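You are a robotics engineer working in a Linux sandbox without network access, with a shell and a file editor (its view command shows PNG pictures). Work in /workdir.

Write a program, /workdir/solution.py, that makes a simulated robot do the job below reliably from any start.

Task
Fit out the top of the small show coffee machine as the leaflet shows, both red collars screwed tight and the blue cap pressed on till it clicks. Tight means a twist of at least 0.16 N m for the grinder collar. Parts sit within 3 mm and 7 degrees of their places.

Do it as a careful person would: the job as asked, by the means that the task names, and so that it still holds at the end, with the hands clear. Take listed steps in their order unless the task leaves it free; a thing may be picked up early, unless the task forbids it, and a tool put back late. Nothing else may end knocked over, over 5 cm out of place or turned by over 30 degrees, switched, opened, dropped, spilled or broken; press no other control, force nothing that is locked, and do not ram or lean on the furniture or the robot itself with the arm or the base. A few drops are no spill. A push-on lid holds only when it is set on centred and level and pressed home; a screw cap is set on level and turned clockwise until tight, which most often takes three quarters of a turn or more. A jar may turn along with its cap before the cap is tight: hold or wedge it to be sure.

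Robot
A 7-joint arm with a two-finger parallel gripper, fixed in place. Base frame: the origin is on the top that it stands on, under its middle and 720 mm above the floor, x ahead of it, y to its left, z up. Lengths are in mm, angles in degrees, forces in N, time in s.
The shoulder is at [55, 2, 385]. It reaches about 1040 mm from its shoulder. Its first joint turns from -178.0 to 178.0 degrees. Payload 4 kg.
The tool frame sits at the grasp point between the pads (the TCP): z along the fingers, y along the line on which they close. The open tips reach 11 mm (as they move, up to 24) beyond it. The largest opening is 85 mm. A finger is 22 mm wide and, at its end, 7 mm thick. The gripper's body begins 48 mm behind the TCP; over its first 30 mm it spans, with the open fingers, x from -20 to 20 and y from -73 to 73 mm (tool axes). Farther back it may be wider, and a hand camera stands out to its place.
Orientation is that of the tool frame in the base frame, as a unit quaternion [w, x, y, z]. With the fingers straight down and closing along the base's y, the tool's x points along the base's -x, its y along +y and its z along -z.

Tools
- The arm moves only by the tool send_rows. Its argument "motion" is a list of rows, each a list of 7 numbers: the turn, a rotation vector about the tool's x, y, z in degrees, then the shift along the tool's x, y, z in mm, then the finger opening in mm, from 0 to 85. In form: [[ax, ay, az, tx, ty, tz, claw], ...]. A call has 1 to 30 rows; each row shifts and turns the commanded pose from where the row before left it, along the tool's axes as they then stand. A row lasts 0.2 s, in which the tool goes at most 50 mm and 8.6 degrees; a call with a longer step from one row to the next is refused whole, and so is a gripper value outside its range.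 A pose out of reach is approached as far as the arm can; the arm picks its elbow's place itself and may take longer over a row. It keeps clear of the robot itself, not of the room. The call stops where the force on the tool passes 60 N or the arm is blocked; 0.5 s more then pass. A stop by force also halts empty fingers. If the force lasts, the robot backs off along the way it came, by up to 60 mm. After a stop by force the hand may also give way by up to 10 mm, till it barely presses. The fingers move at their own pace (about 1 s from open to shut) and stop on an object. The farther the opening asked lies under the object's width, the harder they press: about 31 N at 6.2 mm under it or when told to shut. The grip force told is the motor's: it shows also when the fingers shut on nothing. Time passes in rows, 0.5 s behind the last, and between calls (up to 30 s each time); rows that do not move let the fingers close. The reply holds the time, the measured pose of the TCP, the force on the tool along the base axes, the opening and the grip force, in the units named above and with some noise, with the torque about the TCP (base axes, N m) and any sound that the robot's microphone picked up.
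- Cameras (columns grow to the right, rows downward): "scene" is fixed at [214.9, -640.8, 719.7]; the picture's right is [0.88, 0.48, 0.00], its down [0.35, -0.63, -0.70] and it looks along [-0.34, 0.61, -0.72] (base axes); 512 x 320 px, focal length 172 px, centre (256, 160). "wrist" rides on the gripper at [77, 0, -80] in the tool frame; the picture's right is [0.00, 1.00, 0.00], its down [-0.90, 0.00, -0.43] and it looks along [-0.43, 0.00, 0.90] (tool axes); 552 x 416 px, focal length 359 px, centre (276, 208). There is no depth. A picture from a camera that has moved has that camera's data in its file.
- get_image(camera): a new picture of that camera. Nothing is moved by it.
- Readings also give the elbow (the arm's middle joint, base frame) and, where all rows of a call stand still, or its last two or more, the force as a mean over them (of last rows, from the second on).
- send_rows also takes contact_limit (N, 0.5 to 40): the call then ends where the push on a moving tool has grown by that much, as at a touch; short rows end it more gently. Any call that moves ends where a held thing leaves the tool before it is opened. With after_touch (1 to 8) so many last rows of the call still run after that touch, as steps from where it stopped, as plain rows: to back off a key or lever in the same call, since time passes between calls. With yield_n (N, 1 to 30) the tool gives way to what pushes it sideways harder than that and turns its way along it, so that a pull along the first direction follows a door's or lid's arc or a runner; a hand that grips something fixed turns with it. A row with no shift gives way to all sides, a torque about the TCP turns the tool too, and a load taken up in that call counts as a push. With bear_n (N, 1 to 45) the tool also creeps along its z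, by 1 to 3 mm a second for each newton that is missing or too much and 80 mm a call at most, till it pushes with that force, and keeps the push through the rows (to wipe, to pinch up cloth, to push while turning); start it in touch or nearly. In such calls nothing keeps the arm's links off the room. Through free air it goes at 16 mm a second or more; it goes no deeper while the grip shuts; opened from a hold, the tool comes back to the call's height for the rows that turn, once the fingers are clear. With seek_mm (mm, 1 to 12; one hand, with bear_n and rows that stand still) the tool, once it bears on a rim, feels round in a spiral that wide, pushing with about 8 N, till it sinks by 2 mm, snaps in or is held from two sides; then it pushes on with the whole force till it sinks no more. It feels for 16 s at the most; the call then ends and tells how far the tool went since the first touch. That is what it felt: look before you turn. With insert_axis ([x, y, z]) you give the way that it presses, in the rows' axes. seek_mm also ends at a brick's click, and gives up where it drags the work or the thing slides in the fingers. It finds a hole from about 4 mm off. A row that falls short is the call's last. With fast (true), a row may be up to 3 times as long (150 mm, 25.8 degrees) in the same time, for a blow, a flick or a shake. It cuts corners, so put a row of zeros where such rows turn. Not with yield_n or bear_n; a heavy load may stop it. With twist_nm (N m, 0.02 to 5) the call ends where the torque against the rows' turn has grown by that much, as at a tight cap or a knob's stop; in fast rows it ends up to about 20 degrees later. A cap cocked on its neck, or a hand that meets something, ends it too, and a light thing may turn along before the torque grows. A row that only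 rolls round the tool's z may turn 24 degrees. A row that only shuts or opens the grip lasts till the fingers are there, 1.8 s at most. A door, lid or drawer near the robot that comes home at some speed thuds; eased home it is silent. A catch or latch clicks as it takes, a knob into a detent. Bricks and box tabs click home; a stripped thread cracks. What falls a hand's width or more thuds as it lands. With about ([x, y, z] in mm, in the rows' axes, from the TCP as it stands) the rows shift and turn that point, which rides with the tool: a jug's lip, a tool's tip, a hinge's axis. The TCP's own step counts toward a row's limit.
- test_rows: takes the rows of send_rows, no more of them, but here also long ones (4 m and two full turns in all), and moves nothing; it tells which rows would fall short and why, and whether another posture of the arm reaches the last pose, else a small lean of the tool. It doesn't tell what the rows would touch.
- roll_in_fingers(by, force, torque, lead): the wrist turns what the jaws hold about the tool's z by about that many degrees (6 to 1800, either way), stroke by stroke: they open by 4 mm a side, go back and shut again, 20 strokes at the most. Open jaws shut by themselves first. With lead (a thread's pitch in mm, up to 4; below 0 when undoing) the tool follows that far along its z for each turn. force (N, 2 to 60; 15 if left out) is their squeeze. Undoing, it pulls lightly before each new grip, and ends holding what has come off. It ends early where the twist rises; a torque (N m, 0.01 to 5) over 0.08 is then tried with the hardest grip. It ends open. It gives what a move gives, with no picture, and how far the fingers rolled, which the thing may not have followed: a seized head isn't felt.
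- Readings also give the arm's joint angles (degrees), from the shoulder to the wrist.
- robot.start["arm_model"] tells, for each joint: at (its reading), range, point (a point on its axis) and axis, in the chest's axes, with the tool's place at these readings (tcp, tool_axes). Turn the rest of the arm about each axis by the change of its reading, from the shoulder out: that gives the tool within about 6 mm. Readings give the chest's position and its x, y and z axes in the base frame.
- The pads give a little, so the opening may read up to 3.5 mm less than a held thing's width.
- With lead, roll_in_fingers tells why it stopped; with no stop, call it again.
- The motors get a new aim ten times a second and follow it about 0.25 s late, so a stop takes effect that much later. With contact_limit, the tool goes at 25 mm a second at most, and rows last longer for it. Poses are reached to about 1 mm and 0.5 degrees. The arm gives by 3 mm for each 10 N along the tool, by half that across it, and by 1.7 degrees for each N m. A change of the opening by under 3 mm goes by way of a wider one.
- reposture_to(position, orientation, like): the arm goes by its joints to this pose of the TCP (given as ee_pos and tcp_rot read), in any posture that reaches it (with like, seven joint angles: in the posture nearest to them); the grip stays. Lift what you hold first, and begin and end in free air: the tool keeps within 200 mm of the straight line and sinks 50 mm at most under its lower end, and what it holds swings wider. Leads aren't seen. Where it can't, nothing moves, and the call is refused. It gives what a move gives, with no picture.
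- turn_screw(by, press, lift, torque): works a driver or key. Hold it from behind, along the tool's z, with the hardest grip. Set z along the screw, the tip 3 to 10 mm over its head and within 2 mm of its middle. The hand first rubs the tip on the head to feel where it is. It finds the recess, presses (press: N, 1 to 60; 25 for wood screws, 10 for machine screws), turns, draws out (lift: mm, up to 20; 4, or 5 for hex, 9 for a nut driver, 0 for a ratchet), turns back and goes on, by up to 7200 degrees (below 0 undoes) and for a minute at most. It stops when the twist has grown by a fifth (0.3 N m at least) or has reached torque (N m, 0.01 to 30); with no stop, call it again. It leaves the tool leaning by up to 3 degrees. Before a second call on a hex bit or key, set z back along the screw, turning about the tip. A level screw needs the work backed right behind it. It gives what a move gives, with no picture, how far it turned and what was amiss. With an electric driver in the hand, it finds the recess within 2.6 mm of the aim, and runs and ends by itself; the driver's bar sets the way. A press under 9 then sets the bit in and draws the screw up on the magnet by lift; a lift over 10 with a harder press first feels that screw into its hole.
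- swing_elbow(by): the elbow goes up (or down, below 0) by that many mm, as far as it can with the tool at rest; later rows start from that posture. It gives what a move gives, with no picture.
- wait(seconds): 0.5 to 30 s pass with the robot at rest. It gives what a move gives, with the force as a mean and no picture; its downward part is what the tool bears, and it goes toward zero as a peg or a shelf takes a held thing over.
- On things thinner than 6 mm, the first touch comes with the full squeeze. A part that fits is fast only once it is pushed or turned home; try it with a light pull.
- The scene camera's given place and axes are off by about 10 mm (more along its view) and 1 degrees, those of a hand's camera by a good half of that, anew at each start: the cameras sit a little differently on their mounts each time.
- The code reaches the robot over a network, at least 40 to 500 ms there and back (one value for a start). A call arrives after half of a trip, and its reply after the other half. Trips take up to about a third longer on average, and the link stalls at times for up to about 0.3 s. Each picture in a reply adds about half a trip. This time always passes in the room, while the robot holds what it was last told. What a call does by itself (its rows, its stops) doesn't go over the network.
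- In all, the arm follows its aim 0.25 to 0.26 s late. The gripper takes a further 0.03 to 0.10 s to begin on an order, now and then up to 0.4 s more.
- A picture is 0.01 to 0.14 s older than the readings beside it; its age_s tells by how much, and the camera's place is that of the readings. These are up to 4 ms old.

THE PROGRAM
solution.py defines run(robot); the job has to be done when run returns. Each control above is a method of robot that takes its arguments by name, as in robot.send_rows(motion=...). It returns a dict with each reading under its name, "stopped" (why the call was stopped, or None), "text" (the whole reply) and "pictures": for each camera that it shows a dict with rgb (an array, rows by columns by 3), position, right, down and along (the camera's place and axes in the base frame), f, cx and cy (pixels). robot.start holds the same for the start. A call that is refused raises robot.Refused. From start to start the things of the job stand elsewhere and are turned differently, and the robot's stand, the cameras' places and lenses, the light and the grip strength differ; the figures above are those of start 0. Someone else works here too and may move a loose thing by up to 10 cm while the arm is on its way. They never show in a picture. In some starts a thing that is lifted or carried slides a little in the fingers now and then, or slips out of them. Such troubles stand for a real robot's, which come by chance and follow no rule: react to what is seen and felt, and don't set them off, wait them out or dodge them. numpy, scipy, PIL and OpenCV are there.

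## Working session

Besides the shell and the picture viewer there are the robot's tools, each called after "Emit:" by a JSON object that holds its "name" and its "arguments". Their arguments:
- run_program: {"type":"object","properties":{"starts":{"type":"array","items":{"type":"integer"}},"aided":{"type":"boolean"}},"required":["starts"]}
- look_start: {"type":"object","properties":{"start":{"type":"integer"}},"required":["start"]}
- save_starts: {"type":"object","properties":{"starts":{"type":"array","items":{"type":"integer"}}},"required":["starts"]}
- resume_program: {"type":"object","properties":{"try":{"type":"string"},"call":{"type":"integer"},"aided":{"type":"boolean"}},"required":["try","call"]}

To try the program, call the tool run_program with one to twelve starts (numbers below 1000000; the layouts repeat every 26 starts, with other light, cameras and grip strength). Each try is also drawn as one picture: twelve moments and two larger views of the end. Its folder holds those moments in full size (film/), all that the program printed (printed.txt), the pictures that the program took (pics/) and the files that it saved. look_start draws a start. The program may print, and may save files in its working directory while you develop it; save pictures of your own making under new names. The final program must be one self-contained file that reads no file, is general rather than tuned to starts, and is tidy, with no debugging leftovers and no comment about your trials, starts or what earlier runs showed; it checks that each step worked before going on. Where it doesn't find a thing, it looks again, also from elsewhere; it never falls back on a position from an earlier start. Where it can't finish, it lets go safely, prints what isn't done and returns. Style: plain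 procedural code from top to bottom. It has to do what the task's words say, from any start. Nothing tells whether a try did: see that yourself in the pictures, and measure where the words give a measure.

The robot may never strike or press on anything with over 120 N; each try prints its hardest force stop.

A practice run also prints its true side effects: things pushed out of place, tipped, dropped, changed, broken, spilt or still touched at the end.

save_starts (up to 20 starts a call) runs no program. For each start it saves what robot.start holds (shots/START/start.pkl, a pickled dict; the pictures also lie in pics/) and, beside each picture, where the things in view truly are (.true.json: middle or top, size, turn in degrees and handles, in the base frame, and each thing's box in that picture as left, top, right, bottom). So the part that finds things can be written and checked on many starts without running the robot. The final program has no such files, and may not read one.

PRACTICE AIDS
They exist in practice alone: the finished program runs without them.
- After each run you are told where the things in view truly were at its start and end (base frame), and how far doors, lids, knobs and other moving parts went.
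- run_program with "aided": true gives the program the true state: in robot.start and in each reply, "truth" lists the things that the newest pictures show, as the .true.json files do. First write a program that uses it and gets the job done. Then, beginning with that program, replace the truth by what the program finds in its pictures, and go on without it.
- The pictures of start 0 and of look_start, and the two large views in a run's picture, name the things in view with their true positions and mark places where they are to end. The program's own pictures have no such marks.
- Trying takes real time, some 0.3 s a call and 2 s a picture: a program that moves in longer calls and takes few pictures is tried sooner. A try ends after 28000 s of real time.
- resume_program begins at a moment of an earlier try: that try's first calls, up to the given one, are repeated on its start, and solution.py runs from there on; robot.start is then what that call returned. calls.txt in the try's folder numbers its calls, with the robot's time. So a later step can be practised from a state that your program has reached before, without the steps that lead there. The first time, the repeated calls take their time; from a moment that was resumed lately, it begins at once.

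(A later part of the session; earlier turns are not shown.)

```bash
cd /workdir && ls && wc -l src/*.py && cat src/a_base.py src/b_shapes.py
```

```text
ba0.py
ba1.py
cal.pkl
cand.pkl
carve.py
data.py
dev
g.py
layouts.pkl
lst.py
lst2.py
meas.py
meas2.py
meas3.py
ov.py
pics
runs
sheet.py
shots
solution.py
src
start0
t_cal.py
t_find.py
t_ov.py
t_plan.py
t_rep.py
t_rib.py
x52.npy
   82 src/a_base.py
  138 src/b_shapes.py
  128 src/c_see.py
  222 src/d_move.py
  223 src/e_find.py
  279 src/f_work.py
 1072 total
"""Fits out the top of the show coffee machine in the order of its leaflet.

Lengths are in mm and angles in degrees. A pose is a 4 x 4 matrix in the base frame.
A part's own frame has its origin in the middle of its foot and z along its axis.
"""
import cv2
import numpy as np
from scipy.optimize import least_squares
from scipy.spatial.transform import Rotation

# The arm and the hand.
SHOULDER = np.array([60.0, 0.0, 385.0])
UPPER_ARM, FOREARM, HAND, WRIST_OFFSET = 420.8, 314.3, 309.5, 24.6
JOINT_LIMITS = np.array([150.0, 120.0, 170.0, 141.0, 165.0, 113.0, 165.0])
CAMERA_PLACE = np.array([77.0, 0.0, -80.0])
CAMERA_AXIS = np.array([-0.4305, 0.0, 0.9026])

# The machine, in a frame on the table under the middle of its top, x toward its front.
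TOP = 290.0
LABELS = np.array([[-39.9, -71.45, TOP + 0.4], [-40.05, 70.7, TOP + 0.4]])
HOUSE, DECAF = (-90.0, -72.0), (-90.0, 72.0)

# The leaflet's steps: the part, what it is called, and where the middle of its foot belongs.
STEPS = [("burr", "house burr", (*HOUSE, 290.0)), ("burr", "decaf burr", (*DECAF, 290.0)),
         ("collar", "house collar", (*HOUSE, 296.0)), ("collar", "decaf collar", (*DECAF, 296.0)),
         ("cap", "blue cap", (-10.0, 0.0, 290.5)),
         ("pan", "warming pan", (82.2, 0.0, 290.0)), ("rail", "cup rail", (34.0, 0.0, 290.0)),
         ("hopper", "house hopper", (*HOUSE, 314.0)), ("hopper", "decaf hopper", (*DECAF, 314.0)),
         ("guard", "house guard", (*HOUSE, 332.0)), ("guard", "decaf guard", (*DECAF, 332.0)),
         ("black lid", "house lid", (*HOUSE, 393.0)), ("orange lid", "decaf lid", (*DECAF, 393.0))]

state = {}


# ---------------------------------------------------------------- geometry

def shift(x=0.0, y=0.0, z=0.0):
    pose = np.eye(4)
    pose[:3, 3] = x, y, z
    return pose


def turn(x=0.0, y=0.0, z=0.0):
    pose = np.eye(4)
    pose[:3, :3] = cv2.Rodrigues(np.radians([x, y, z], dtype=float))[0]
    return pose


def inverse(pose):
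    return np.linalg.inv(pose)


def carried(pose, points):
    return np.asarray(points) @ pose[:3, :3].T + pose[:3, 3]


def length(vectors):
    return np.sqrt(np.square(vectors).sum(-1))


def rotation_between(start, end):
    return Rotation.from_matrix(start[:3, :3].T @ end[:3, :3]).as_rotvec(degrees=True)


def line(start, end, step, angle):
    """Evenly spaced poses on the straight way from start (left out) to end."""
    spin, way = rotation_between(start, end), end[:3, 3] - start[:3, 3]
    count = int(max(length(way) / step, length(spin) / angle)) + 1
    return [shift(*way * k / count) @ start @ turn(*spin * k / count) for k in range(1, count + 1)]


def hand_pose(place, heading, lean=0.0):
    """Fingers down at place, the camera toward heading, the wrist leaning away from it."""
    return shift(*place) @ turn(z=heading) @ turn(x=180) @ turn(y=lean)


def viewpoint(target, distance, heading, lean):
    return hand_pose(target, heading, lean) @ shift(*-(CAMERA_PLACE + distance * CAMERA_AXIS))


def bearing(place):
    return np.degrees(np.arctan2(place[1] - SHOULDER[1], place[0] - SHOULDER[0]))


# ---------------------------------------------------------------- shapes

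def tube(low, high, outer, inner=-np.inf, frame=np.eye(4), half=(0.0, 0.0)):
    """An upright solid between two heights and two distances from a rectangle, which is mostly a point."""
    return {"low": low, "high": high, "outer": outer, "inner": inner, "frame": frame, "half": np.array(half)}


def box(x, y, z):
    return tube(*z, 0.0, frame=shift(np.mean(x), np.mean(y)), half=(np.ptp(x) / 2, np.ptp(y) / 2))


def placed(solids, pose):
    return [dict(solid, frame=pose @ solid["frame"]) for solid in solids]


def distance(solids, points):
    """How far each point is from the nearest solid; below zero inside it."""
    nearest = np.full(points.shape[:-1], np.inf)
    for solid in solids:
        x, y, z = np.moveaxis(carried(inverse(solid["frame"]), points), -1, 0)
        radius = corner_distance(np.abs(x) - solid["half"][0], np.abs(y) - solid["half"][1])
        nearest = np.minimum(nearest, corner_distance(np.maximum(radius - solid["outer"], solid["inner"] - radius),
                                                      np.maximum(solid["low"] - z, z - solid["high"])))
    return nearest


def corner_distance(a, b):
    return np.where(np.minimum(a, b) > 0, np.sqrt(a * a + b * b), np.maximum(a, b))


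def ring(solid, radius, height, step):
    """Evenly spaced points round a solid, and the direction of the ring at each."""
    angles = np.radians(np.arange(0.5, 361))
    spokes = np.c_[np.cos(angles), np.sin(angles)]
    corners = np.sign(spokes) * solid["half"] + radius * spokes
    run = np.r_[0, np.cumsum(length(np.diff(corners, axis=0)))]
    stops = np.linspace(0, run[-1], max(8, int(run[-1] / step)), endpoint=False)
    here, ahead = (carried(solid["frame"], np.c_[np.interp(at, run, corners[:, 0]), np.interp(at, run, corners[:, 1]),
                                                 0 * at + height]) for at in (stops, stops + 0.01))
    return here, (ahead - here) / 0.01


def skin(solid, step):
    """Points all over the sides of a solid."""
    heights = np.linspace(solid["low"], solid["high"], int((solid["high"] - solid["low"]) / step) + 2)
    corners = carried(solid["frame"], [[x, y, 0] for x in (-1, 1) for y in (-1, 1)] * np.r_[solid["half"], 0])
    round_it = np.vstack([ring(solid, solid["outer"], 0, step)[0], corners])
    return (round_it + heights[:, None, None] * solid["frame"][:3, 2]).reshape(-1, 3)


def flanks(solid, eye, step):
    """Points on the two lines where a round solid's side turns away from the eye, and their direction."""
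    x, y, _ = carried(inverse(solid["frame"]), eye)
    heights = np.arange(solid["low"] + step / 2, solid["high"] - step / 2, step)
    if solid["half"].any() or np.hypot(x, y) < 2 * solid["outer"]:
        heights = []
    spread = np.arccos(solid["outer"] / max(np.hypot(x, y), solid["outer"], 1))
    points = [(solid["outer"] * np.cos(angle), solid["outer"] * np.sin(angle), height)
              for angle in np.arctan2(y, x) + np.array([-spread, spread]) for height in heights]
    return carried(solid["frame"], np.reshape(points, (-1, 3))), np.tile(solid["frame"][:3, 2], (len(points), 1))


def outline(solids, eye, step, clear=False):
    """The edges that an eye sees of some solids, as points and directions; of clear ones, all edges."""
    pieces = [ring(solid, radius, height, step) for solid in solids for radius in (solid["outer"], solid["inner"])
              for height in {solid["low"], solid["high"]} if radius >= 0]
    points, directions = map(np.vstack, zip(*pieces, *(flanks(solid, eye, step) for solid in solids)))
    sight = (eye - points) / length(eye - points)[:, None]
    seen = clear | (distance(solids, points + np.arange(1.0, 60.0, 1.2)[:, None, None] * sight).min(0) > -0.15)
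    return points[seen], directions[seen]


def tip_reach(width):
    """How far the fingertips reach beyond the TCP at an opening."""
    return np.sqrt(57.15 ** 2 - (width / 2 - 5.4) ** 2) - 32.85


def finger_solids(width):
    gap, tip = width / 2, tip_reach(width)
    links = [(11, gap, gap + 8, tip - 12, tip), (11, gap, gap + 13, tip - 38, tip - 12),
             (15, gap, gap + 25, tip - 52, tip - 38), (20, 0, 64 + width * 9 / 85, -95, tip - 52)]
    return [box((-half, half), (side * near, side * far), (back, front))
            for half, near, far, back, front in links for side in (-1, 1)]


LID = [tube(7, 10, 58.2), tube(12, 29.5, 11)]
SHAPES = {
    "burr": [tube(0, 24, 19.6, 14.8)],
    "collar": [tube(0, 32, 28.9, 16.9)],
    "cap": [tube(0, 17.5, 18.8)],
    "pan": [tube(4, 20, 5, 2.5, half=(95, 35))],
    "rail": [tube(-110, 110, 6, frame=shift(z=52) @ turn(y=90))]
    + [tube(*size, frame=shift(x=end)) for end in (-118, 118) for size in ((0, 14, 13), (14, 44, 6))],
    "hopper": [tube(0, 20, 16), tube(25, 25, 22), tube(53, 86, 57.5)],
    "guard": [tube(4, 22, 14), tube(22, 24, 22.9), tube(29, 55.5, 7)],
    "black lid": LID,
    "orange lid": LID,
}
MACHINE = [box((-160, 57), (-148, 148), (0, TOP)), box((57, 150), (-148, 148), (186, TOP)),
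           box((57, 158), (-148, 148), (0, 41)), box((57, 125), (-135, 135), (41, 186)),
           box((-63, -21), (-170, 170), (0, 8)), box((-63, -21), (-151, 151), (0, 26))]
STAND = [box((-130, 120), (-128, 172), (69, 100)), tube(0, 69, 105), tube(100, 300, 48, frame=shift(x=60)),
         tube(100, 1000, 30, frame=shift(-95, 137))]
HAND_SOLIDS = [box((-38, 38), (-43, 43), (-142, -78)), box((38, 95), (-19, 19), (-116, -76)),
               box((-54, -38), (-22, 22), (-124, -82)), box((-40, 77), (-47, 47), (-172, -138)),
               tube(-260, -172, 46), tube(-340, -260, 58)]
HEIGHTS = {"burr": 24, "collar": 32, "cap": 19, "pan": 20, "rail": 58, "hopper": 86, "guard": 56,
           "black lid": 30, "orange lid": 30}
RADII = {"burr": 20, "collar": 29, "cap": 19, "pan": 105, "rail": 131, "hopper": 58, "guard": 23,
         "black lid": 58, "orange lid": 58}
FITTINGS = [tube(TOP, 304, 24.4, 20.6, shift(-90, y)) for y in (-72, 72)] + [
    tube(TOP, 298, 14.3, 11.2, shift(-10)), tube(TOP - 1.5, TOP - 1.5, 2, frame=shift(-6), half=(152, 146))]
BODIES = dict(SHAPES, pan=[tube(0, 20, 5, half=(95, 35))],
              hopper=[tube(0, 25, 20), tube(25, 39, 38, 22), tube(39, 53, 56, 40), tube(53, 86, 58, 55)])
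LONG_PARTS = ("pan", "rail")

# Bounds on red over green, blue over green and brightness, all relative to the table.
COLOURS = {"orange lid": ((1.35, 0.0, 0.2), (9.0, 0.72, 2.0)), "collar": ((1.5, 0.75, 0.08), (9.0, 1.3, 0.8)),
           "cap": ((0.0, 1.3, 0.1), (0.8, 9.0, 1.2)), "black lid": ((0.8, 0.8, 0.0), (1.2, 1.25, 0.42))}
GREY = ((0.8, 0.8, 0.1), (1.25, 1.25, 2.0))
PASS_MARKS = {"orange lid": 0.65, "collar": 0.6, "cap": 0.6, "black lid": 0.7, "hopper": 0.5, "pan": 0.55,
              "rail": 0.36, "burr": 0.55, "guard": 0.48}
TIPPED = {"hopper": [(53, 38)]}
TABLE = (250, 60, 0), (350, 790)

# Width in the fingers, opening on the way to it, and in the part's frame the lowest height
# for the fingertips and the height at which the pads' middle line crosses the part.
GRIPS = {"burr": (39.6, 58, 9, 19), "collar": (57.7, 76, 9, 21), "cap": (37.8, 56, 3, 12), "pan": (80, 85, 3, 14),
         "rail": (12, 34, 0, 52), "hopper": (3, 22, 66, 82), "guard": (14, 34, 37, 48),
         "black lid": (22, 42, 15, 25), "orange lid": (22, 42, 15, 25)}
# How high above its place a part first meets its seat, and how near to it it has to come in the fingers.
SEATING = {"burr": (14, 8), "collar": (9, 7.5), "cap": (8, 3), "pan": (6, 2), "rail": (11, 2), "hopper": (14, 3),
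           "guard": (10, 2.5), "black lid": (7, 2), "orange lid": (7, 2)}
STILL = [0] * 6
STANDOFF, HOVER = 90, 60
TIGHT = 0.3
```

```bash
cd /workdir && cat src/c_see.py src/d_move.py
```

```text
# ---------------------------------------------------------------- pictures

def make_view(picture, tool, width):
    mount = shift(*picture["position"])
    mount[:3, :3] = np.c_[picture["right"], picture["down"], picture["along"]]
    lens = np.array([[picture["f"], 0, picture["cx"] - 0.5], [0, picture["f"], picture["cy"] - 0.5], [0, 0, 1]])
    rgb = np.asarray(picture["rgb"], np.float32)
    return {"rgb": rgb, "edges": edge_field(rgb), "mount": mount, "lens": lens, "tool": tool, "width": width,
            "masks": {}}


def camera(view):
    return view["mount"] @ state["mount_error"]


def pixels(view, points):
    rays = carried(inverse(camera(view)), points) @ view["lens"].T
    return rays[..., :2] / np.maximum(rays[..., 2:], 1.0)


def from_above(view, image, cells):
    """An image of the view as it falls on a level grid of points."""
    rows, columns = cells.shape[:2]
    grid = np.c_[cells[0, 1] - cells[0, 0], cells[1, 0] - cells[0, 0], cells[0, 0]]
    warp = view["lens"] @ inverse(camera(view))[:3] @ np.vstack([grid, [0, 0, 1]])
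    return cv2.warpPerspective(image, warp, (columns, rows), flags=cv2.INTER_LINEAR | cv2.WARP_INVERSE_MAP)


def level_grid(middle, half, step):
    x, y = np.meshgrid(np.arange(-half[0], half[0], step), np.arange(-half[1], half[1], step), indexing="ij")
    return np.dstack([x, y, 0 * x]) + middle


def paint_hull(mask, view, points, value):
    points = points[carried(inverse(camera(view)), points)[:, 2] > 5]
    if len(points) > 2:
        cv2.fillConvexPoly(mask, cv2.convexHull(pixels(view, points).round().astype(np.int32)), value)


def open_pixels(view, height):
    """Marks where neither the fingers nor the machine nor the robot's stand hide things at a height."""
    height = 8 * round(height / 8)
    if height not in view["masks"]:
        mask = np.zeros(view["rgb"].shape[:2], np.uint8)
        mask[1:-1, 1:-1] = 1
        fixed = [dict(solid, low=max(solid["low"], height))
                 for solid in placed(MACHINE, state["machine"]) + STAND if solid["high"] > height + 4]
        for solid in fixed + placed(finger_solids(view["width"]), view["tool"]):
            paint_hull(mask, view, skin(solid, 25), 0)
        view["masks"][height] = cv2.erode(mask, np.ones((5, 5)))
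    return view["masks"][height]


def sample(image, places):
    return cv2.remap(image, np.float32(places).reshape(len(places), -1, 2), None, cv2.INTER_LINEAR)


def edge_field(rgb):
    """For each pixel, twice the angle of the edge there as a complex number that is large at sharp edges."""
    smooth = cv2.GaussianBlur(np.sqrt(rgb), (0, 0), 0.7)
    x, y = cv2.Sobel(smooth, -1, 1, 0), cv2.Sobel(smooth, -1, 0, 1)
    xx, yy, xy = (cv2.GaussianBlur(cv2.transform(product, np.ones((1, 3))), (0, 0), 0.7)
                  for product in (x * x, y * y, x * y))
    scale = 0.7 * (xx + yy) + 0.3 * cv2.blur(xx + yy, (7, 7)) + 2.0
    return (xx - yy + 2j * xy) / scale


def trace_edges(view, solids, pose, reach, clear=False):
    """Pairs points of a model's outline with the best edges of the picture within reach (mm) of them."""
    eye = carried(inverse(pose), camera(view)[:3, 3])
    zoom = view["lens"][0, 0] / length(eye)
    points, directions = outline(solids, eye, max(2.0, 3.0 / zoom), clear)
    at = pixels(view, carried(pose, points))
    along = pixels(view, carried(pose, points + directions)) - at
    along /= length(along)[:, None] + 1e-9
    across = along[:, ::-1] * [1, -1]
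    steps = int(4 * max(reach * zoom, 1.5))
    offsets = np.arange(-steps - 4, steps + 5) / 4
    places = at[:, None] + offsets[:, None] * across[:, None]
    profile = np.mean([sample(view["rgb"], places + slide * along[:, None]) for slide in (-1.5, 0, 1.5)], 0)
    slope = length(profile[:, 6:] - profile[:, :-6])
    peaks = slope[:, 1:-1] * (slope[:, 1:-1] >= np.maximum(slope[:, 2:], slope[:, :-2]))
    merit = peaks / (peaks + 15) * np.exp(-0.7 * (4 * offsets[4:-4] / steps) ** 2)
    found = at + offsets[4:-4][merit.argmax(1), None] * across
    column, row = np.clip(found.round().astype(int), 0, np.array(view["rgb"].shape[1::-1]) - 1).T
    agreement = (view["edges"][row, column] * (across @ [1, -1j]) ** 2).real * (merit.max(1) > 0.1)
    seen = open_pixels(view, carried(pose, points)[:, 2].mean())[row, column] > 0
    return points[seen], found[seen], across[seen], agreement[seen], seen.mean()


def edge_misfit(views, traces, pose):
    return np.concatenate([((pixels(view, carried(pose, points)) - found) * across).sum(1) * np.clip(agreement, 0, 0.8)
                           for view, (points, found, across, agreement, _) in zip(views, traces)])


def nudged(pose, frame, change):
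    """Pose after a shift and a turn that are given in the axes and about the origin of frame."""
    return frame @ shift(*change[:3]) @ turn(*change[3:]) @ inverse(frame) @ pose


def fit_pose(kind, pose, views, freedom, frame=None, reaches=(5.0, 3.0, 1.5)):
    """Lays a part's outline onto the edges in some views; freedom is its likely error in each of six ways."""
    frame = shift(*pose[:3, 3]) if frame is None else frame
    change = np.zeros(6)
    for reach in reaches:
        moved = nudged(pose, frame, change * freedom)
        traces = [trace_edges(view, SHAPES[kind], moved, reach, kind == "hopper") for view in views]
        change = least_squares(lambda x: np.r_[edge_misfit(views, traces, nudged(pose, frame, x * freedom)), x],
                               change, loss="cauchy", f_scale=0.7, max_nfev=8).x
    return nudged(pose, frame, change * freedom)


def judge(kind, pose, views):
    """How well the views bear out a part at a pose, and how many whole views of it they add up to."""
    marks, shares, colours = [], [], []
    for view in views:
        points, _, _, agreement, share = trace_edges(view, SHAPES[kind], pose, 1.2, kind == "hopper")
        if share > 0.2:
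            inside = np.zeros(view["rgb"].shape[:2], np.uint8)
            paint_hull(inside, view, carried(pose, points), 1)
            colours.append(np.median(view["rgb"][inside > 0], 0))
            marks.append(agreement.mean())
            shares.append(share ** 2)
    if not marks:
        return 0.0, 0.0, np.ones(3)
    return np.average(marks, 0, shares), sum(shares), np.average(colours, 0, shares) / state["white"]


# ---------------------------------------------------------------- the arm and what it must keep clear of

def postures(poses):
    """Joint angles, elbow and wrist for each tool pose with the elbow up, and whether it is reached."""
    poses = np.asarray(poses)
    wrist = poses[:, :3, 3] - HAND * poses[:, :3, 2]
    span = wrist - SHOULDER
    out = np.sqrt(np.maximum(length(span[:, :2]) ** 2 - WRIST_OFFSET ** 2, 1))
    reach = np.clip(np.hypot(out, span[:, 2]), 150, UPPER_ARM + FOREARM - 1)
    pan = np.arctan2(span[:, 1], span[:, 0]) + np.arctan2(WRIST_OFFSET, out)
    bend = np.arccos((reach ** 2 - UPPER_ARM ** 2 - FOREARM ** 2) / (2 * UPPER_ARM * FOREARM))
    dip = np.arctan2(out, span[:, 2]) - np.arctan2(FOREARM * np.sin(bend), UPPER_ARM + FOREARM * np.cos(bend))
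    elbow = SHOULDER + Rotation.from_euler("ZY", np.c_[pan, dip]).apply([0, -18, UPPER_ARM])
    rest = Rotation.from_euler("ZY", np.c_[pan, dip + bend]).inv().as_matrix() @ poses[:, :3, :3]
    side = np.where((rest[:, 0, 2] < 0) & (np.abs(rest[:, 1, 2]) < 0.07), -1, 1)
    roll = np.where(np.abs(rest[:, 1, 2]) < 0.07, 0, np.arctan2(rest[:, 1, 2], rest[:, 0, 2]))
    twist = np.arctan2(rest[:, 1, 0] - rest[:, 0, 1], -rest[:, 0, 0] - rest[:, 1, 1])
    joints = np.degrees(np.c_[pan, dip, 0 * pan, bend, -roll, side * np.arccos(np.clip(rest[:, 2, 2], -1, 1)),
                              twist + roll])
    reached = (np.abs(joints) < JOINT_LIMITS).all(1) & (joints[:, 3] > 20) & (out > 110)
    return joints, elbow, wrist, reached


def obstacles(but=None):
    parts = [part for part in state["loose"] + state["fitted"] if part is not but]
    return placed(MACHINE + FITTINGS[:3], state["machine"]) + STAND + state["clutter"] + bodies(parts)


def gaps(solids, poses, points):
    """For each tool pose, the least distance from some points that ride on the tool to the solids."""
    cloud = points @ poses[:, :3, :3].transpose(0, 2, 1) + poses[:, None, :3, 3]
    middles, spread = cloud.mean(1), length(points - points.mean(0)).max()
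    least = np.full(len(poses), 40.0)
    for solid in solids:
        near = distance([solid], middles) < spread + least
        if near.any():
            least[near] = np.minimum(least[near], distance([solid], cloud[near]).min(1))
    return least


def clearances(poses, solids, opening):
    """For each tool pose, the room left round the fingers and round the rest of the arm."""
    poses = np.asarray(poses)
    _, elbow, wrist, reached = postures(poses)
    share = np.linspace(0, 1, 12)[:, None, None]
    upper_arm = distance(solids, SHOULDER + (0.15 + 0.85 * share) * (elbow - SHOULDER)).min(0) - 80
    forearm = distance(solids, elbow + share * (wrist - elbow)).min(0) - 62
    links = finger_solids(opening)
    tips = np.vstack([skin(solid, 7) for solid in links[:4]])
    knuckles = np.vstack([skin(solid, 16) for solid in links[4:]])
    hand = np.vstack([skin(solid, 20) for solid in HAND_SOLIDS])
    table = [tube(-99, 0, 2000)]
    fingers, rest = np.full((2, len(poses)), -99.0)
    reached &= gaps(table, poses, tips) > 1
    fingers[reached] = gaps(solids, poses[reached], tips)
    rest[reached] = np.minimum(gaps(solids + table, poses[reached], knuckles) - 1,
                               gaps(solids + table, poses[reached], hand) - 5)
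    return fingers, np.minimum(rest, np.minimum(upper_arm, forearm))


def is_clear(poses, solids, opening, load=None, margin=0.0):
    """Whether the arm, with a load's points given in the tool frame, can pass through the poses."""
    return (np.min(clearances(poses, solids, opening)) > 0
            and (load is None or gaps(solids, np.asarray(poses), load).min() > margin))


def polar(pose):
    """A tool pose as the wrist's bearing, distance and height, and the hand's two tilts and twist."""
    wrist = pose[:3, 3] - HAND * pose[:3, 2]
    hand = turn(z=-bearing(wrist)) @ pose @ turn(x=180)
    axis = np.cross([0, 0, 1], hand[:3, 2])
    tilt = axis * np.degrees(np.arctan2(length(axis), hand[2, 2])) / (length(axis) + 1e-12)
    twist = rotation_between(turn(*tilt), hand)[2]
    return np.array([bearing(wrist), length((wrist - SHOULDER)[:2]), wrist[2], *tilt[:2], twist])


def from_polar(values):
    pan, out, height, tilt_x, tilt_y, twist = values
    wrist = shift(*SHOULDER[:2]) @ turn(z=pan) @ shift(out, 0, height)
    return wrist @ turn(tilt_x, tilt_y) @ turn(z=twist) @ turn(x=180) @ shift(z=HAND)


def swing(*poses):
    """Closely spaced poses that swing round the robot from each pose to the next; the first is left out."""
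    path = []
    for start, end in zip(map(polar, poses), map(polar, poses[1:])):
        change = np.abs(end - start)
        tilt = length(change[3:5])
        way = np.radians(change[0]) * (max(start[1], end[1]) + 100) + length(change[1:3]) + np.radians(tilt) * HAND
        count = int(max(way / 35, (change[0] + tilt + change[5]) / 7)) + 1
        path += [from_polar(values) for values in np.linspace(start, end, count + 1)[1:]]
    return path


def raised(pose, height):
    """The pose with the TCP lifted to a height, and drawn in or out as far as the arm needs."""
    values = polar(pose)
    values[2] += max(0, height - pose[2, 3])
    nearest = 260 if height > 500 else 0
    values[1] = np.clip(values[1], nearest, np.sqrt(max(712 ** 2 - (values[2] - SHOULDER[2]) ** 2, 260 ** 2)))
    return from_polar(values)


def climb(pose):
    """The way up from a pose to the height at which the hand crosses the machine."""
    return [pose] + swing(pose, raised(pose, 250), raised(pose, 460), raised(pose, 535))


def load_points():
    held = state["held"]
    return body_points(held["kind"], inverse(held["hold"])) if held else None


def route(goal):
    """A clear way from where the tool is to goal, or None."""
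    up, down = climb(state["tool"]), climb(goal)
    for path in (swing(state["tool"], goal), up[1:] + swing(up[-1], down[-1]) + down[-2::-1]):
        if is_clear(path, obstacles(), max(state["claw"], state["reply"]["width"]), load_points(), 6.0):
            return path
    return None


# ---------------------------------------------------------------- moving

def note(reply):
    """Keeps a reply's readings, and notices when the held part has gone."""
    w, x, y, z = reply["tcp_rot"]
    state["tool"] = shift(*reply["ee_pos"])
    state["tool"][:3, :3] = Rotation.from_quat([x, y, z, w]).as_matrix()
    state["reply"] = reply
    state["sounds"] += str(reply.get("heard", ""))
    held = state["held"]
    if held and ("left the tool" in str(reply["stopped"]) or reply["width"] < 0.4 * held["width"]):
        state.update(held=None, lost_at=state["tool"][:3, 3])
        raise RuntimeError(f"the {held['kind']} slipped out of the fingers")
    return reply


def send(rows, **options):
    motion = [[float(value) for value in row] + [float(state["claw"])] for row in rows]
    return note(state["robot"].send_rows(motion=motion, **options))


def set_fingers(opening):
    state["claw"] = opening
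    return send([STILL])["width"]


def follow(poses, **options):
    """Takes the tool through closely spaced poses; tells whether nothing stopped it."""
    poses = line(state["tool"], poses[0], 45, 8) + poses[1:]
    rows = [[*rotation_between(a, b), *(inverse(a) @ b)[:3, 3]] for a, b in zip([state["tool"]] + poses, poses)]
    return not any(send(rows[k:k + 30], **options)["stopped"] for k in range(0, len(rows), 30))


def move(pose, step=20.0, **options):
    return follow(line(state["tool"], pose, step, 7.0), **options)


def settle(pose, within=0.35):
    """Corrects the tool's pose until it reads right."""
    for _ in range(5):
        if length(pose[:3, 3] - state["tool"][:3, 3]) < within > length(rotation_between(state["tool"], pose)):
            return
        move(pose, 10)


def reposture(pose):
    """Goes to pose by the joints and ends with the elbow up."""
    x, y, z, w = Rotation.from_matrix(pose[:3, :3]).as_quat().tolist()
    try:
        reply = state["robot"].reposture_to(position=pose[:3, 3].tolist(), orientation=[w, x, y, z],
                                            like=postures([pose])[0][0].tolist())
    except state["robot"].Refused:
        return False
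    return not note(reply)["stopped"]


def travel(path):
    """Follows a way, and at the end of its high part puts the arm back into the posture it was planned for."""
    last_high = max((k + 1 for k, pose in enumerate(path) if pose[2, 3] > 520), default=len(path))
    for stretch in filter(None, (path[:last_high], path[last_high:])):
        for k in range(0, len(stretch), 25):
            if not follow(stretch[k:k + 25]):
                raise RuntimeError(f"the arm was stopped on its way ({state['reply']['stopped']})")
        astray = np.abs(postures(stretch[-1:])[0][0] - state["reply"]["joint angles"])
        if stretch[-1][2, 3] > 520 and (astray[2] > 6 or astray.max() > 40):
            reposture(stretch[-1])


def go_to(pose):
    path = route(pose)
    if not path:
        raise RuntimeError("no clear way was found")
    travel(path)


def take_view():
    picture = state["robot"].get_image(camera="wrist")["pictures"]["wrist"]
    return make_view(picture, state["tool"], state["reply"]["width"])


def look_at(place, far, aside=0.0):
    """Takes a view of a place from as nearly overhead as gives a free sight of it; a list, empty if none does."""
    place = np.asarray(place, float)
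    choices = np.array([(swerve, lean, more) for swerve in range(-120, 121, 20)
                        for lean in (25, 15, 5, -5, -15) for more in (0, 70, -70)])
    poses = np.array([viewpoint(place, far + more, bearing(place) + swerve, lean) for swerve, lean, more in choices])
    share = np.linspace(0.1, 1, 20)[:, None, None]
    sight = place + share * (poses[:, :3, :3] @ CAMERA_PLACE + poses[:, :3, 3] - place)
    free = distance(placed(MACHINE, state["machine"]) + STAND, sight) / (0.3 + share[..., 0])
    merit = np.minimum(free.min(0), 60) - np.abs(choices - [aside, 25, 0]) @ [0.1, 0.2, 0.1]
    merit[~postures(poses)[3]] = -np.inf
    state["claw"] = 85
    for index in np.argsort(-merit)[:40]:
        path = route(poses[index]) if np.min(clearances(poses[[index]], obstacles(), 85)) > 15 else None
        if path:
            travel(path)
            return [take_view()]
    return []
```

```bash
cd /workdir && cat src/e_find.py
```

```text
# ---------------------------------------------------------------- finding the machine

def read_labels(view):
    """The middles of the words HOUSE and DECAF on the machine's top, or None."""
    eye = camera(view)
    middle = eye[:3, 3] + eye[:3, 2] * (LABELS[0, 2] - eye[2, 3]) / eye[2, 2]
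    points = level_grid(middle, [0.75 * length(middle - eye[:3, 3])] * 2, 0.5)
    flat = from_above(view, view["rgb"], points)
    ink = cv2.morphologyEx(flat[..., 0], cv2.MORPH_TOPHAT, np.ones((25, 25)))
    disc = cv2.getStructuringElement(cv2.MORPH_ELLIPSE, (11, 11))
    bright = (ink > np.maximum(25, 0.3 * flat[..., 0])).astype(np.uint8)
    _, blobs, sizes, _ = cv2.connectedComponentsWithStats(cv2.dilate(bright, disc))
    words = []
    for blob in np.flatnonzero((sizes[:, 4] > 2200) & (sizes[:, 4] < 5000)):
        inside = blobs == blob
        weights = np.clip(2 * ink[inside] / np.percentile(ink[inside], 95) - 0.5, 0, 1)
        narrow, long = np.sqrt(np.linalg.eigvalsh(np.cov(points[inside][:, :2].T, aweights=weights)))
        red, _, blue = np.average(flat[inside], 0, weights)
        if 2.3 < narrow < 4.3 and 12.5 < long < 15.5:
            words.append((np.average(points[inside], 0, weights), blue / red))
    pairs = [(abs(length(white - orange) - length(LABELS[0] - LABELS[1])), white, orange)
             for white, white_tint in words for orange, orange_tint in words if orange_tint < 0.75 * white_tint]
    misfit, *pair = min(pairs, key=lambda entry: entry[0], default=[np.inf])
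    return np.array(pair) if misfit < 12 else None


def machine_at(labels):
    across, drawn = labels[1] - labels[0], LABELS[1] - LABELS[0]
    yaw = np.degrees(np.arctan2(across[1], across[0]) - np.arctan2(drawn[1], drawn[0]))
    return shift(*labels.mean(0)) @ turn(z=yaw) @ shift(*-LABELS.mean(0))


def calibrate(views):
    """Finds the machine's pose together with how the camera sits on its mount."""
    readings = [(view, read_labels(view)) for view in views]
    marks = [(view, pixels(view, labels)) for view, labels in readings if labels is not None]
    if len(marks) < 4:
        return False
    mount, machine = state["mount_error"], state["machine"]

    def label_misfit(x):
        state["mount_error"] = mount @ shift(*x[:3]) @ turn(*x[3:6])
        state["machine"] = machine @ shift(*x[6:8]) @ turn(z=x[8])
        return np.ravel([pixels(view, carried(state["machine"], LABELS)) - seen for view, seen in marks])

    change = least_squares(label_misfit, np.zeros(9), loss="soft_l1", f_scale=0.3).x
    label_misfit(change)
    traces = [trace_edges(view, FITTINGS, state["machine"], 1.2) for view in views]
    change = least_squares(lambda x: np.r_[np.tile(label_misfit(x), 50), edge_misfit(views, traces, state["machine"])],
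                           change, loss="cauchy", f_scale=0.4).x
    return np.median(np.abs(label_misfit(change))) < 0.5


def find_machine():
    for x, y in ((300, 30), (300, 180), (300, -120), (420, 30), (300, 330), (360, -270)):
        labels = read_labels(take_view()) if reposture(viewpoint((x, y, TOP), 400, 0, 10)) else None
        if labels is not None:
            break
    else:
        raise RuntimeError("the coffee machine was not found")
    state["machine"] = machine_at(labels)
    views = [take_view()]
    for farther in (0, 40, 80):
        for back, far, heading, lean in ((0, 270, -110, 0), (0, 230, -70, 10), (50, 200, 0, -10),
                                         (0, 190, 0, 8), (0, 230, 70, 5), (0, 270, 110, 0)):
            path = route(viewpoint(labels.mean(0) - [back, 0, 0], far + farther, heading, lean))
            if path:
                travel(path)
                views.append(take_view())
        calibrate(views)
        if calibrate(views):
            return
    raise RuntimeError("the machine's top could not be measured")


# ---------------------------------------------------------------- finding the parts

def middle_of(kind, pose):
    return carried(pose, [0, 0, HEIGHTS[kind] / 2])


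def views_of(place, views):
    def shows(view):
        column, row = pixels(view, place)
        return -20 < column < view["rgb"].shape[1] + 20 and -20 < row < view["rgb"].shape[0] + 20
    return [view for view in views if shows(view)]


def edge_layer(views, cells):
    """The edges on which the views agree at the height of a level grid."""
    total, count = 0, 0.3
    for view in views:
        seen = from_above(view, open_pixels(view, cells[0, 0, 2]), cells)
        zoom = view["lens"][0, 0] / abs(camera(view)[2, 3] - cells[0, 0, 2])
        flat = from_above(view, cv2.GaussianBlur(view["rgb"], (0, 0), 0.7 * zoom), cells)
        seen = cv2.erode(seen, np.ones((3, 3))).astype(np.float32)
        total, count = total + seen * edge_field(flat), count + seen
    return total / count


def proposals(kind, rests, views, cells, layers, count):
    """The likeliest poses of a part over a grid, for some ways it may rest; layers keeps the edge maps."""
    rows, columns = cells.shape[:2]
    best, choice = np.zeros((rows, columns), np.float32), np.zeros((rows, columns), int)
    for index, rest in enumerate(rests):
        eye = carried(inverse(rest), [0, 0, 500])
        points, directions = outline(SHAPES[kind], eye, max(4, RADII[kind] / 7), kind == "hopper")
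        score, total = 0, 0
        for (x, y, z), (dx, dy, _) in zip(carried(rest, points), directions @ rest[:3, :3].T):
            level, row, column = 4 * round(z / 4), 70 + round(x / 2), 70 + round(y / 2)
            if level not in layers:
                layer = np.pad(edge_layer(views, cells + [0, 0, level]), 70)
                layers[level] = np.stack([layer.real, layer.imag])
            window = layers[level][:, row:row + rows, column:column + columns]
            score = score + cv2.addWeighted(window[0], dx * dx - dy * dy, window[1], -2 * dx * dy, 0)
            total += float(dx * dx + dy * dy)
        choice[score / total > best] = index
        best = np.maximum(best, score / total)
    peaks = np.argwhere((best == cv2.dilate(best, np.ones((15, 15)))) & (best > 0.1))
    peaks = sorted(map(tuple, peaks), key=lambda peak: -best[peak])[:count]
    return [shift(*cells[peak]) @ rests[choice[peak]] for peak in peaks]


def rest_poses(kind, tipped):
    """The ways a part can lie on a level surface, with its middle over the origin."""
    if not tipped:
        return [turn(z=yaw) for yaw in (range(0, 180, 3) if kind in LONG_PARTS else [0])]
    poses = []
    for tilt, height in TIPPED.get(kind, []):
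        yaws = range(0, 360, 4) if kind in LONG_PARTS else range(0, 360, 8) if tilt < 180 else [0]
        poses += [shift(z=height) @ turn(z=yaw) @ turn(x=tilt) @ shift(z=-HEIGHTS[kind] / 2) for yaw in yaws]
    return poses


def body_points(kind, pose, step=12):
    return carried(pose, np.vstack([skin(solid, step) for solid in BODIES[kind]]))


def bodies(parts):
    return [solid for part in parts for solid in placed(BODIES[part["kind"]], part["pose"])]


def confirmed(kind, pose, views, reaches=(4.0, 2.0)):
    """The part lying near pose as the views show it, or None."""
    views = views_of(middle_of(kind, pose), views)
    if not views:
        return None
    turns = kind in LONG_PARTS or abs(pose[2, 2]) < 0.99
    pose = fit_pose(kind, pose, views, np.array([5, 5, 0, 0, 0, 4 * turns]), shift(*middle_of(kind, pose)), reaches)
    mark, looks, (red, green, blue) = judge(kind, pose, views)
    low, high = COLOURS.get(kind, GREY)
    colour = np.array([red / green, blue / green, green])
    if mark < PASS_MARKS[kind] or looks < 0.15 or (colour < low).any() or (colour > high).any():
        return None
    return {"kind": kind, "pose": pose, "mark": mark}


def missing(kind):
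    known = state["loose"] + state["fitted"] + [state["held"]] * bool(state["held"])
    return sum(step[0] == kind for step in STEPS) - sum(part["kind"] == kind for part in known)


def search(views, cells):
    """Looks over a level grid for all parts whose place isn't known, upright ones first."""
    layers = {}
    for tipped in (False, True):
        for kind in filter(missing, PASS_MARKS):
            poses = proposals(kind, rest_poses(kind, tipped), views, cells, layers, 40)
            found = [confirmed(kind, pose, views) for pose in [pose for pose in poses if has_room(kind, pose)][:8]]
            for part in sorted(filter(None, found), key=lambda part: -part["mark"]):
                if missing(kind) and has_room(kind, part["pose"]):
                    state["loose"].append(part)


def has_room(kind, pose):
    """Whether a part could be at pose without being inside something known."""
    others = state["loose"] + state["fitted"]
    fixed = placed(MACHINE[:3], state["machine"]) + STAND
    apart = all(length(middle_of(kind, pose) - middle_of(other["kind"], other["pose"])) > 33 for other in others)
    return apart and distance(bodies(others) + fixed, body_points(kind, pose)).min() > -4


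def map_table(views):
    """Notes where the table is bare, and takes whatever else stands on it for a tall obstacle."""
    cells = level_grid(*TABLE, 4.0)
    bare, busy = np.zeros(cells.shape[:2], np.uint8), np.full(cells.shape[:2], np.inf)
    for view in views:
        seen = open_pixels(view, 0).copy()
        for part in state["loose"]:
            paint_hull(seen, view, body_points(part["kind"], part["pose"]), 0)
        seen = cv2.erode(seen, np.ones((7, 7)))
        sharp = seen * (np.abs(view["edges"]) > 0.5)
        light = (view["rgb"] > 0.6 * state["white"]).all(2)
        bare |= from_above(view, seen * light * (sharp == 0), cells)
        density = from_above(view, cv2.blur(sharp.astype(np.float32), (25, 25)), cells)
        busy = np.where(from_above(view, seen, cells), np.minimum(busy, density), busy)
    state["room"] = cells, 4 * cv2.distanceTransform(cv2.medianBlur(bare, 3), cv2.DIST_L2, 5)
    clutter = cv2.morphologyEx(np.uint8((busy > 0.1) & (busy < 2)), cv2.MORPH_CLOSE, np.ones((7, 7)))
    clutter = cv2.morphologyEx(clutter, cv2.MORPH_OPEN, np.ones((15, 15)))
    for contour in cv2.findContours(clutter, cv2.RETR_EXTERNAL, cv2.CHAIN_APPROX_NONE)[0]:
        middle, size, yaw = cv2.minAreaRect(np.float32(cells[contour[:, 0, 1], contour[:, 0, 0], :2]))
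        state["clutter"] += [tube(0, height, 0.0, frame=shift(*middle) @ turn(z=yaw), half=np.array(size) / 2 - inset)
                             for height, inset in ((70, 12), (270, 27))]


def survey():
    """Finds the loose parts on both sides of the machine and in front of it."""
    y = state["machine"][1, 3]
    spots = [(130, y + 270), (170, 620), (400, 600), (380, y + 270), (560, y + 110), (560, y - 110),
             (380, y - 270), (440, -500), (220, -500), (190, min(-230, y - 250))]
    views = [view for spot in spots for view in look_at((*spot, 0), 520)]
    cells = level_grid((330, 50, 0), (170, 600), 8.0)
    state["white"] = np.median(np.vstack([from_above(view, view["rgb"], cells)[
        from_above(view, open_pixels(view, 0), cells) > 0] for view in views]), 0)
    state.update(loose=[], clutter=[])
    search(views, level_grid(*TABLE, 2.0))
    if any(map(missing, PASS_MARKS)):
        nooks = carried(state["machine"], [(-185, -130, 0), (100, -165, 0), (185, 0, 0), (100, 165, 0), (-185, 130, 0)])
        views += [view for nook in nooks for view in look_at(nook, 470)]
        search(views, level_grid(*TABLE, 2.0))
    map_table(views)
```

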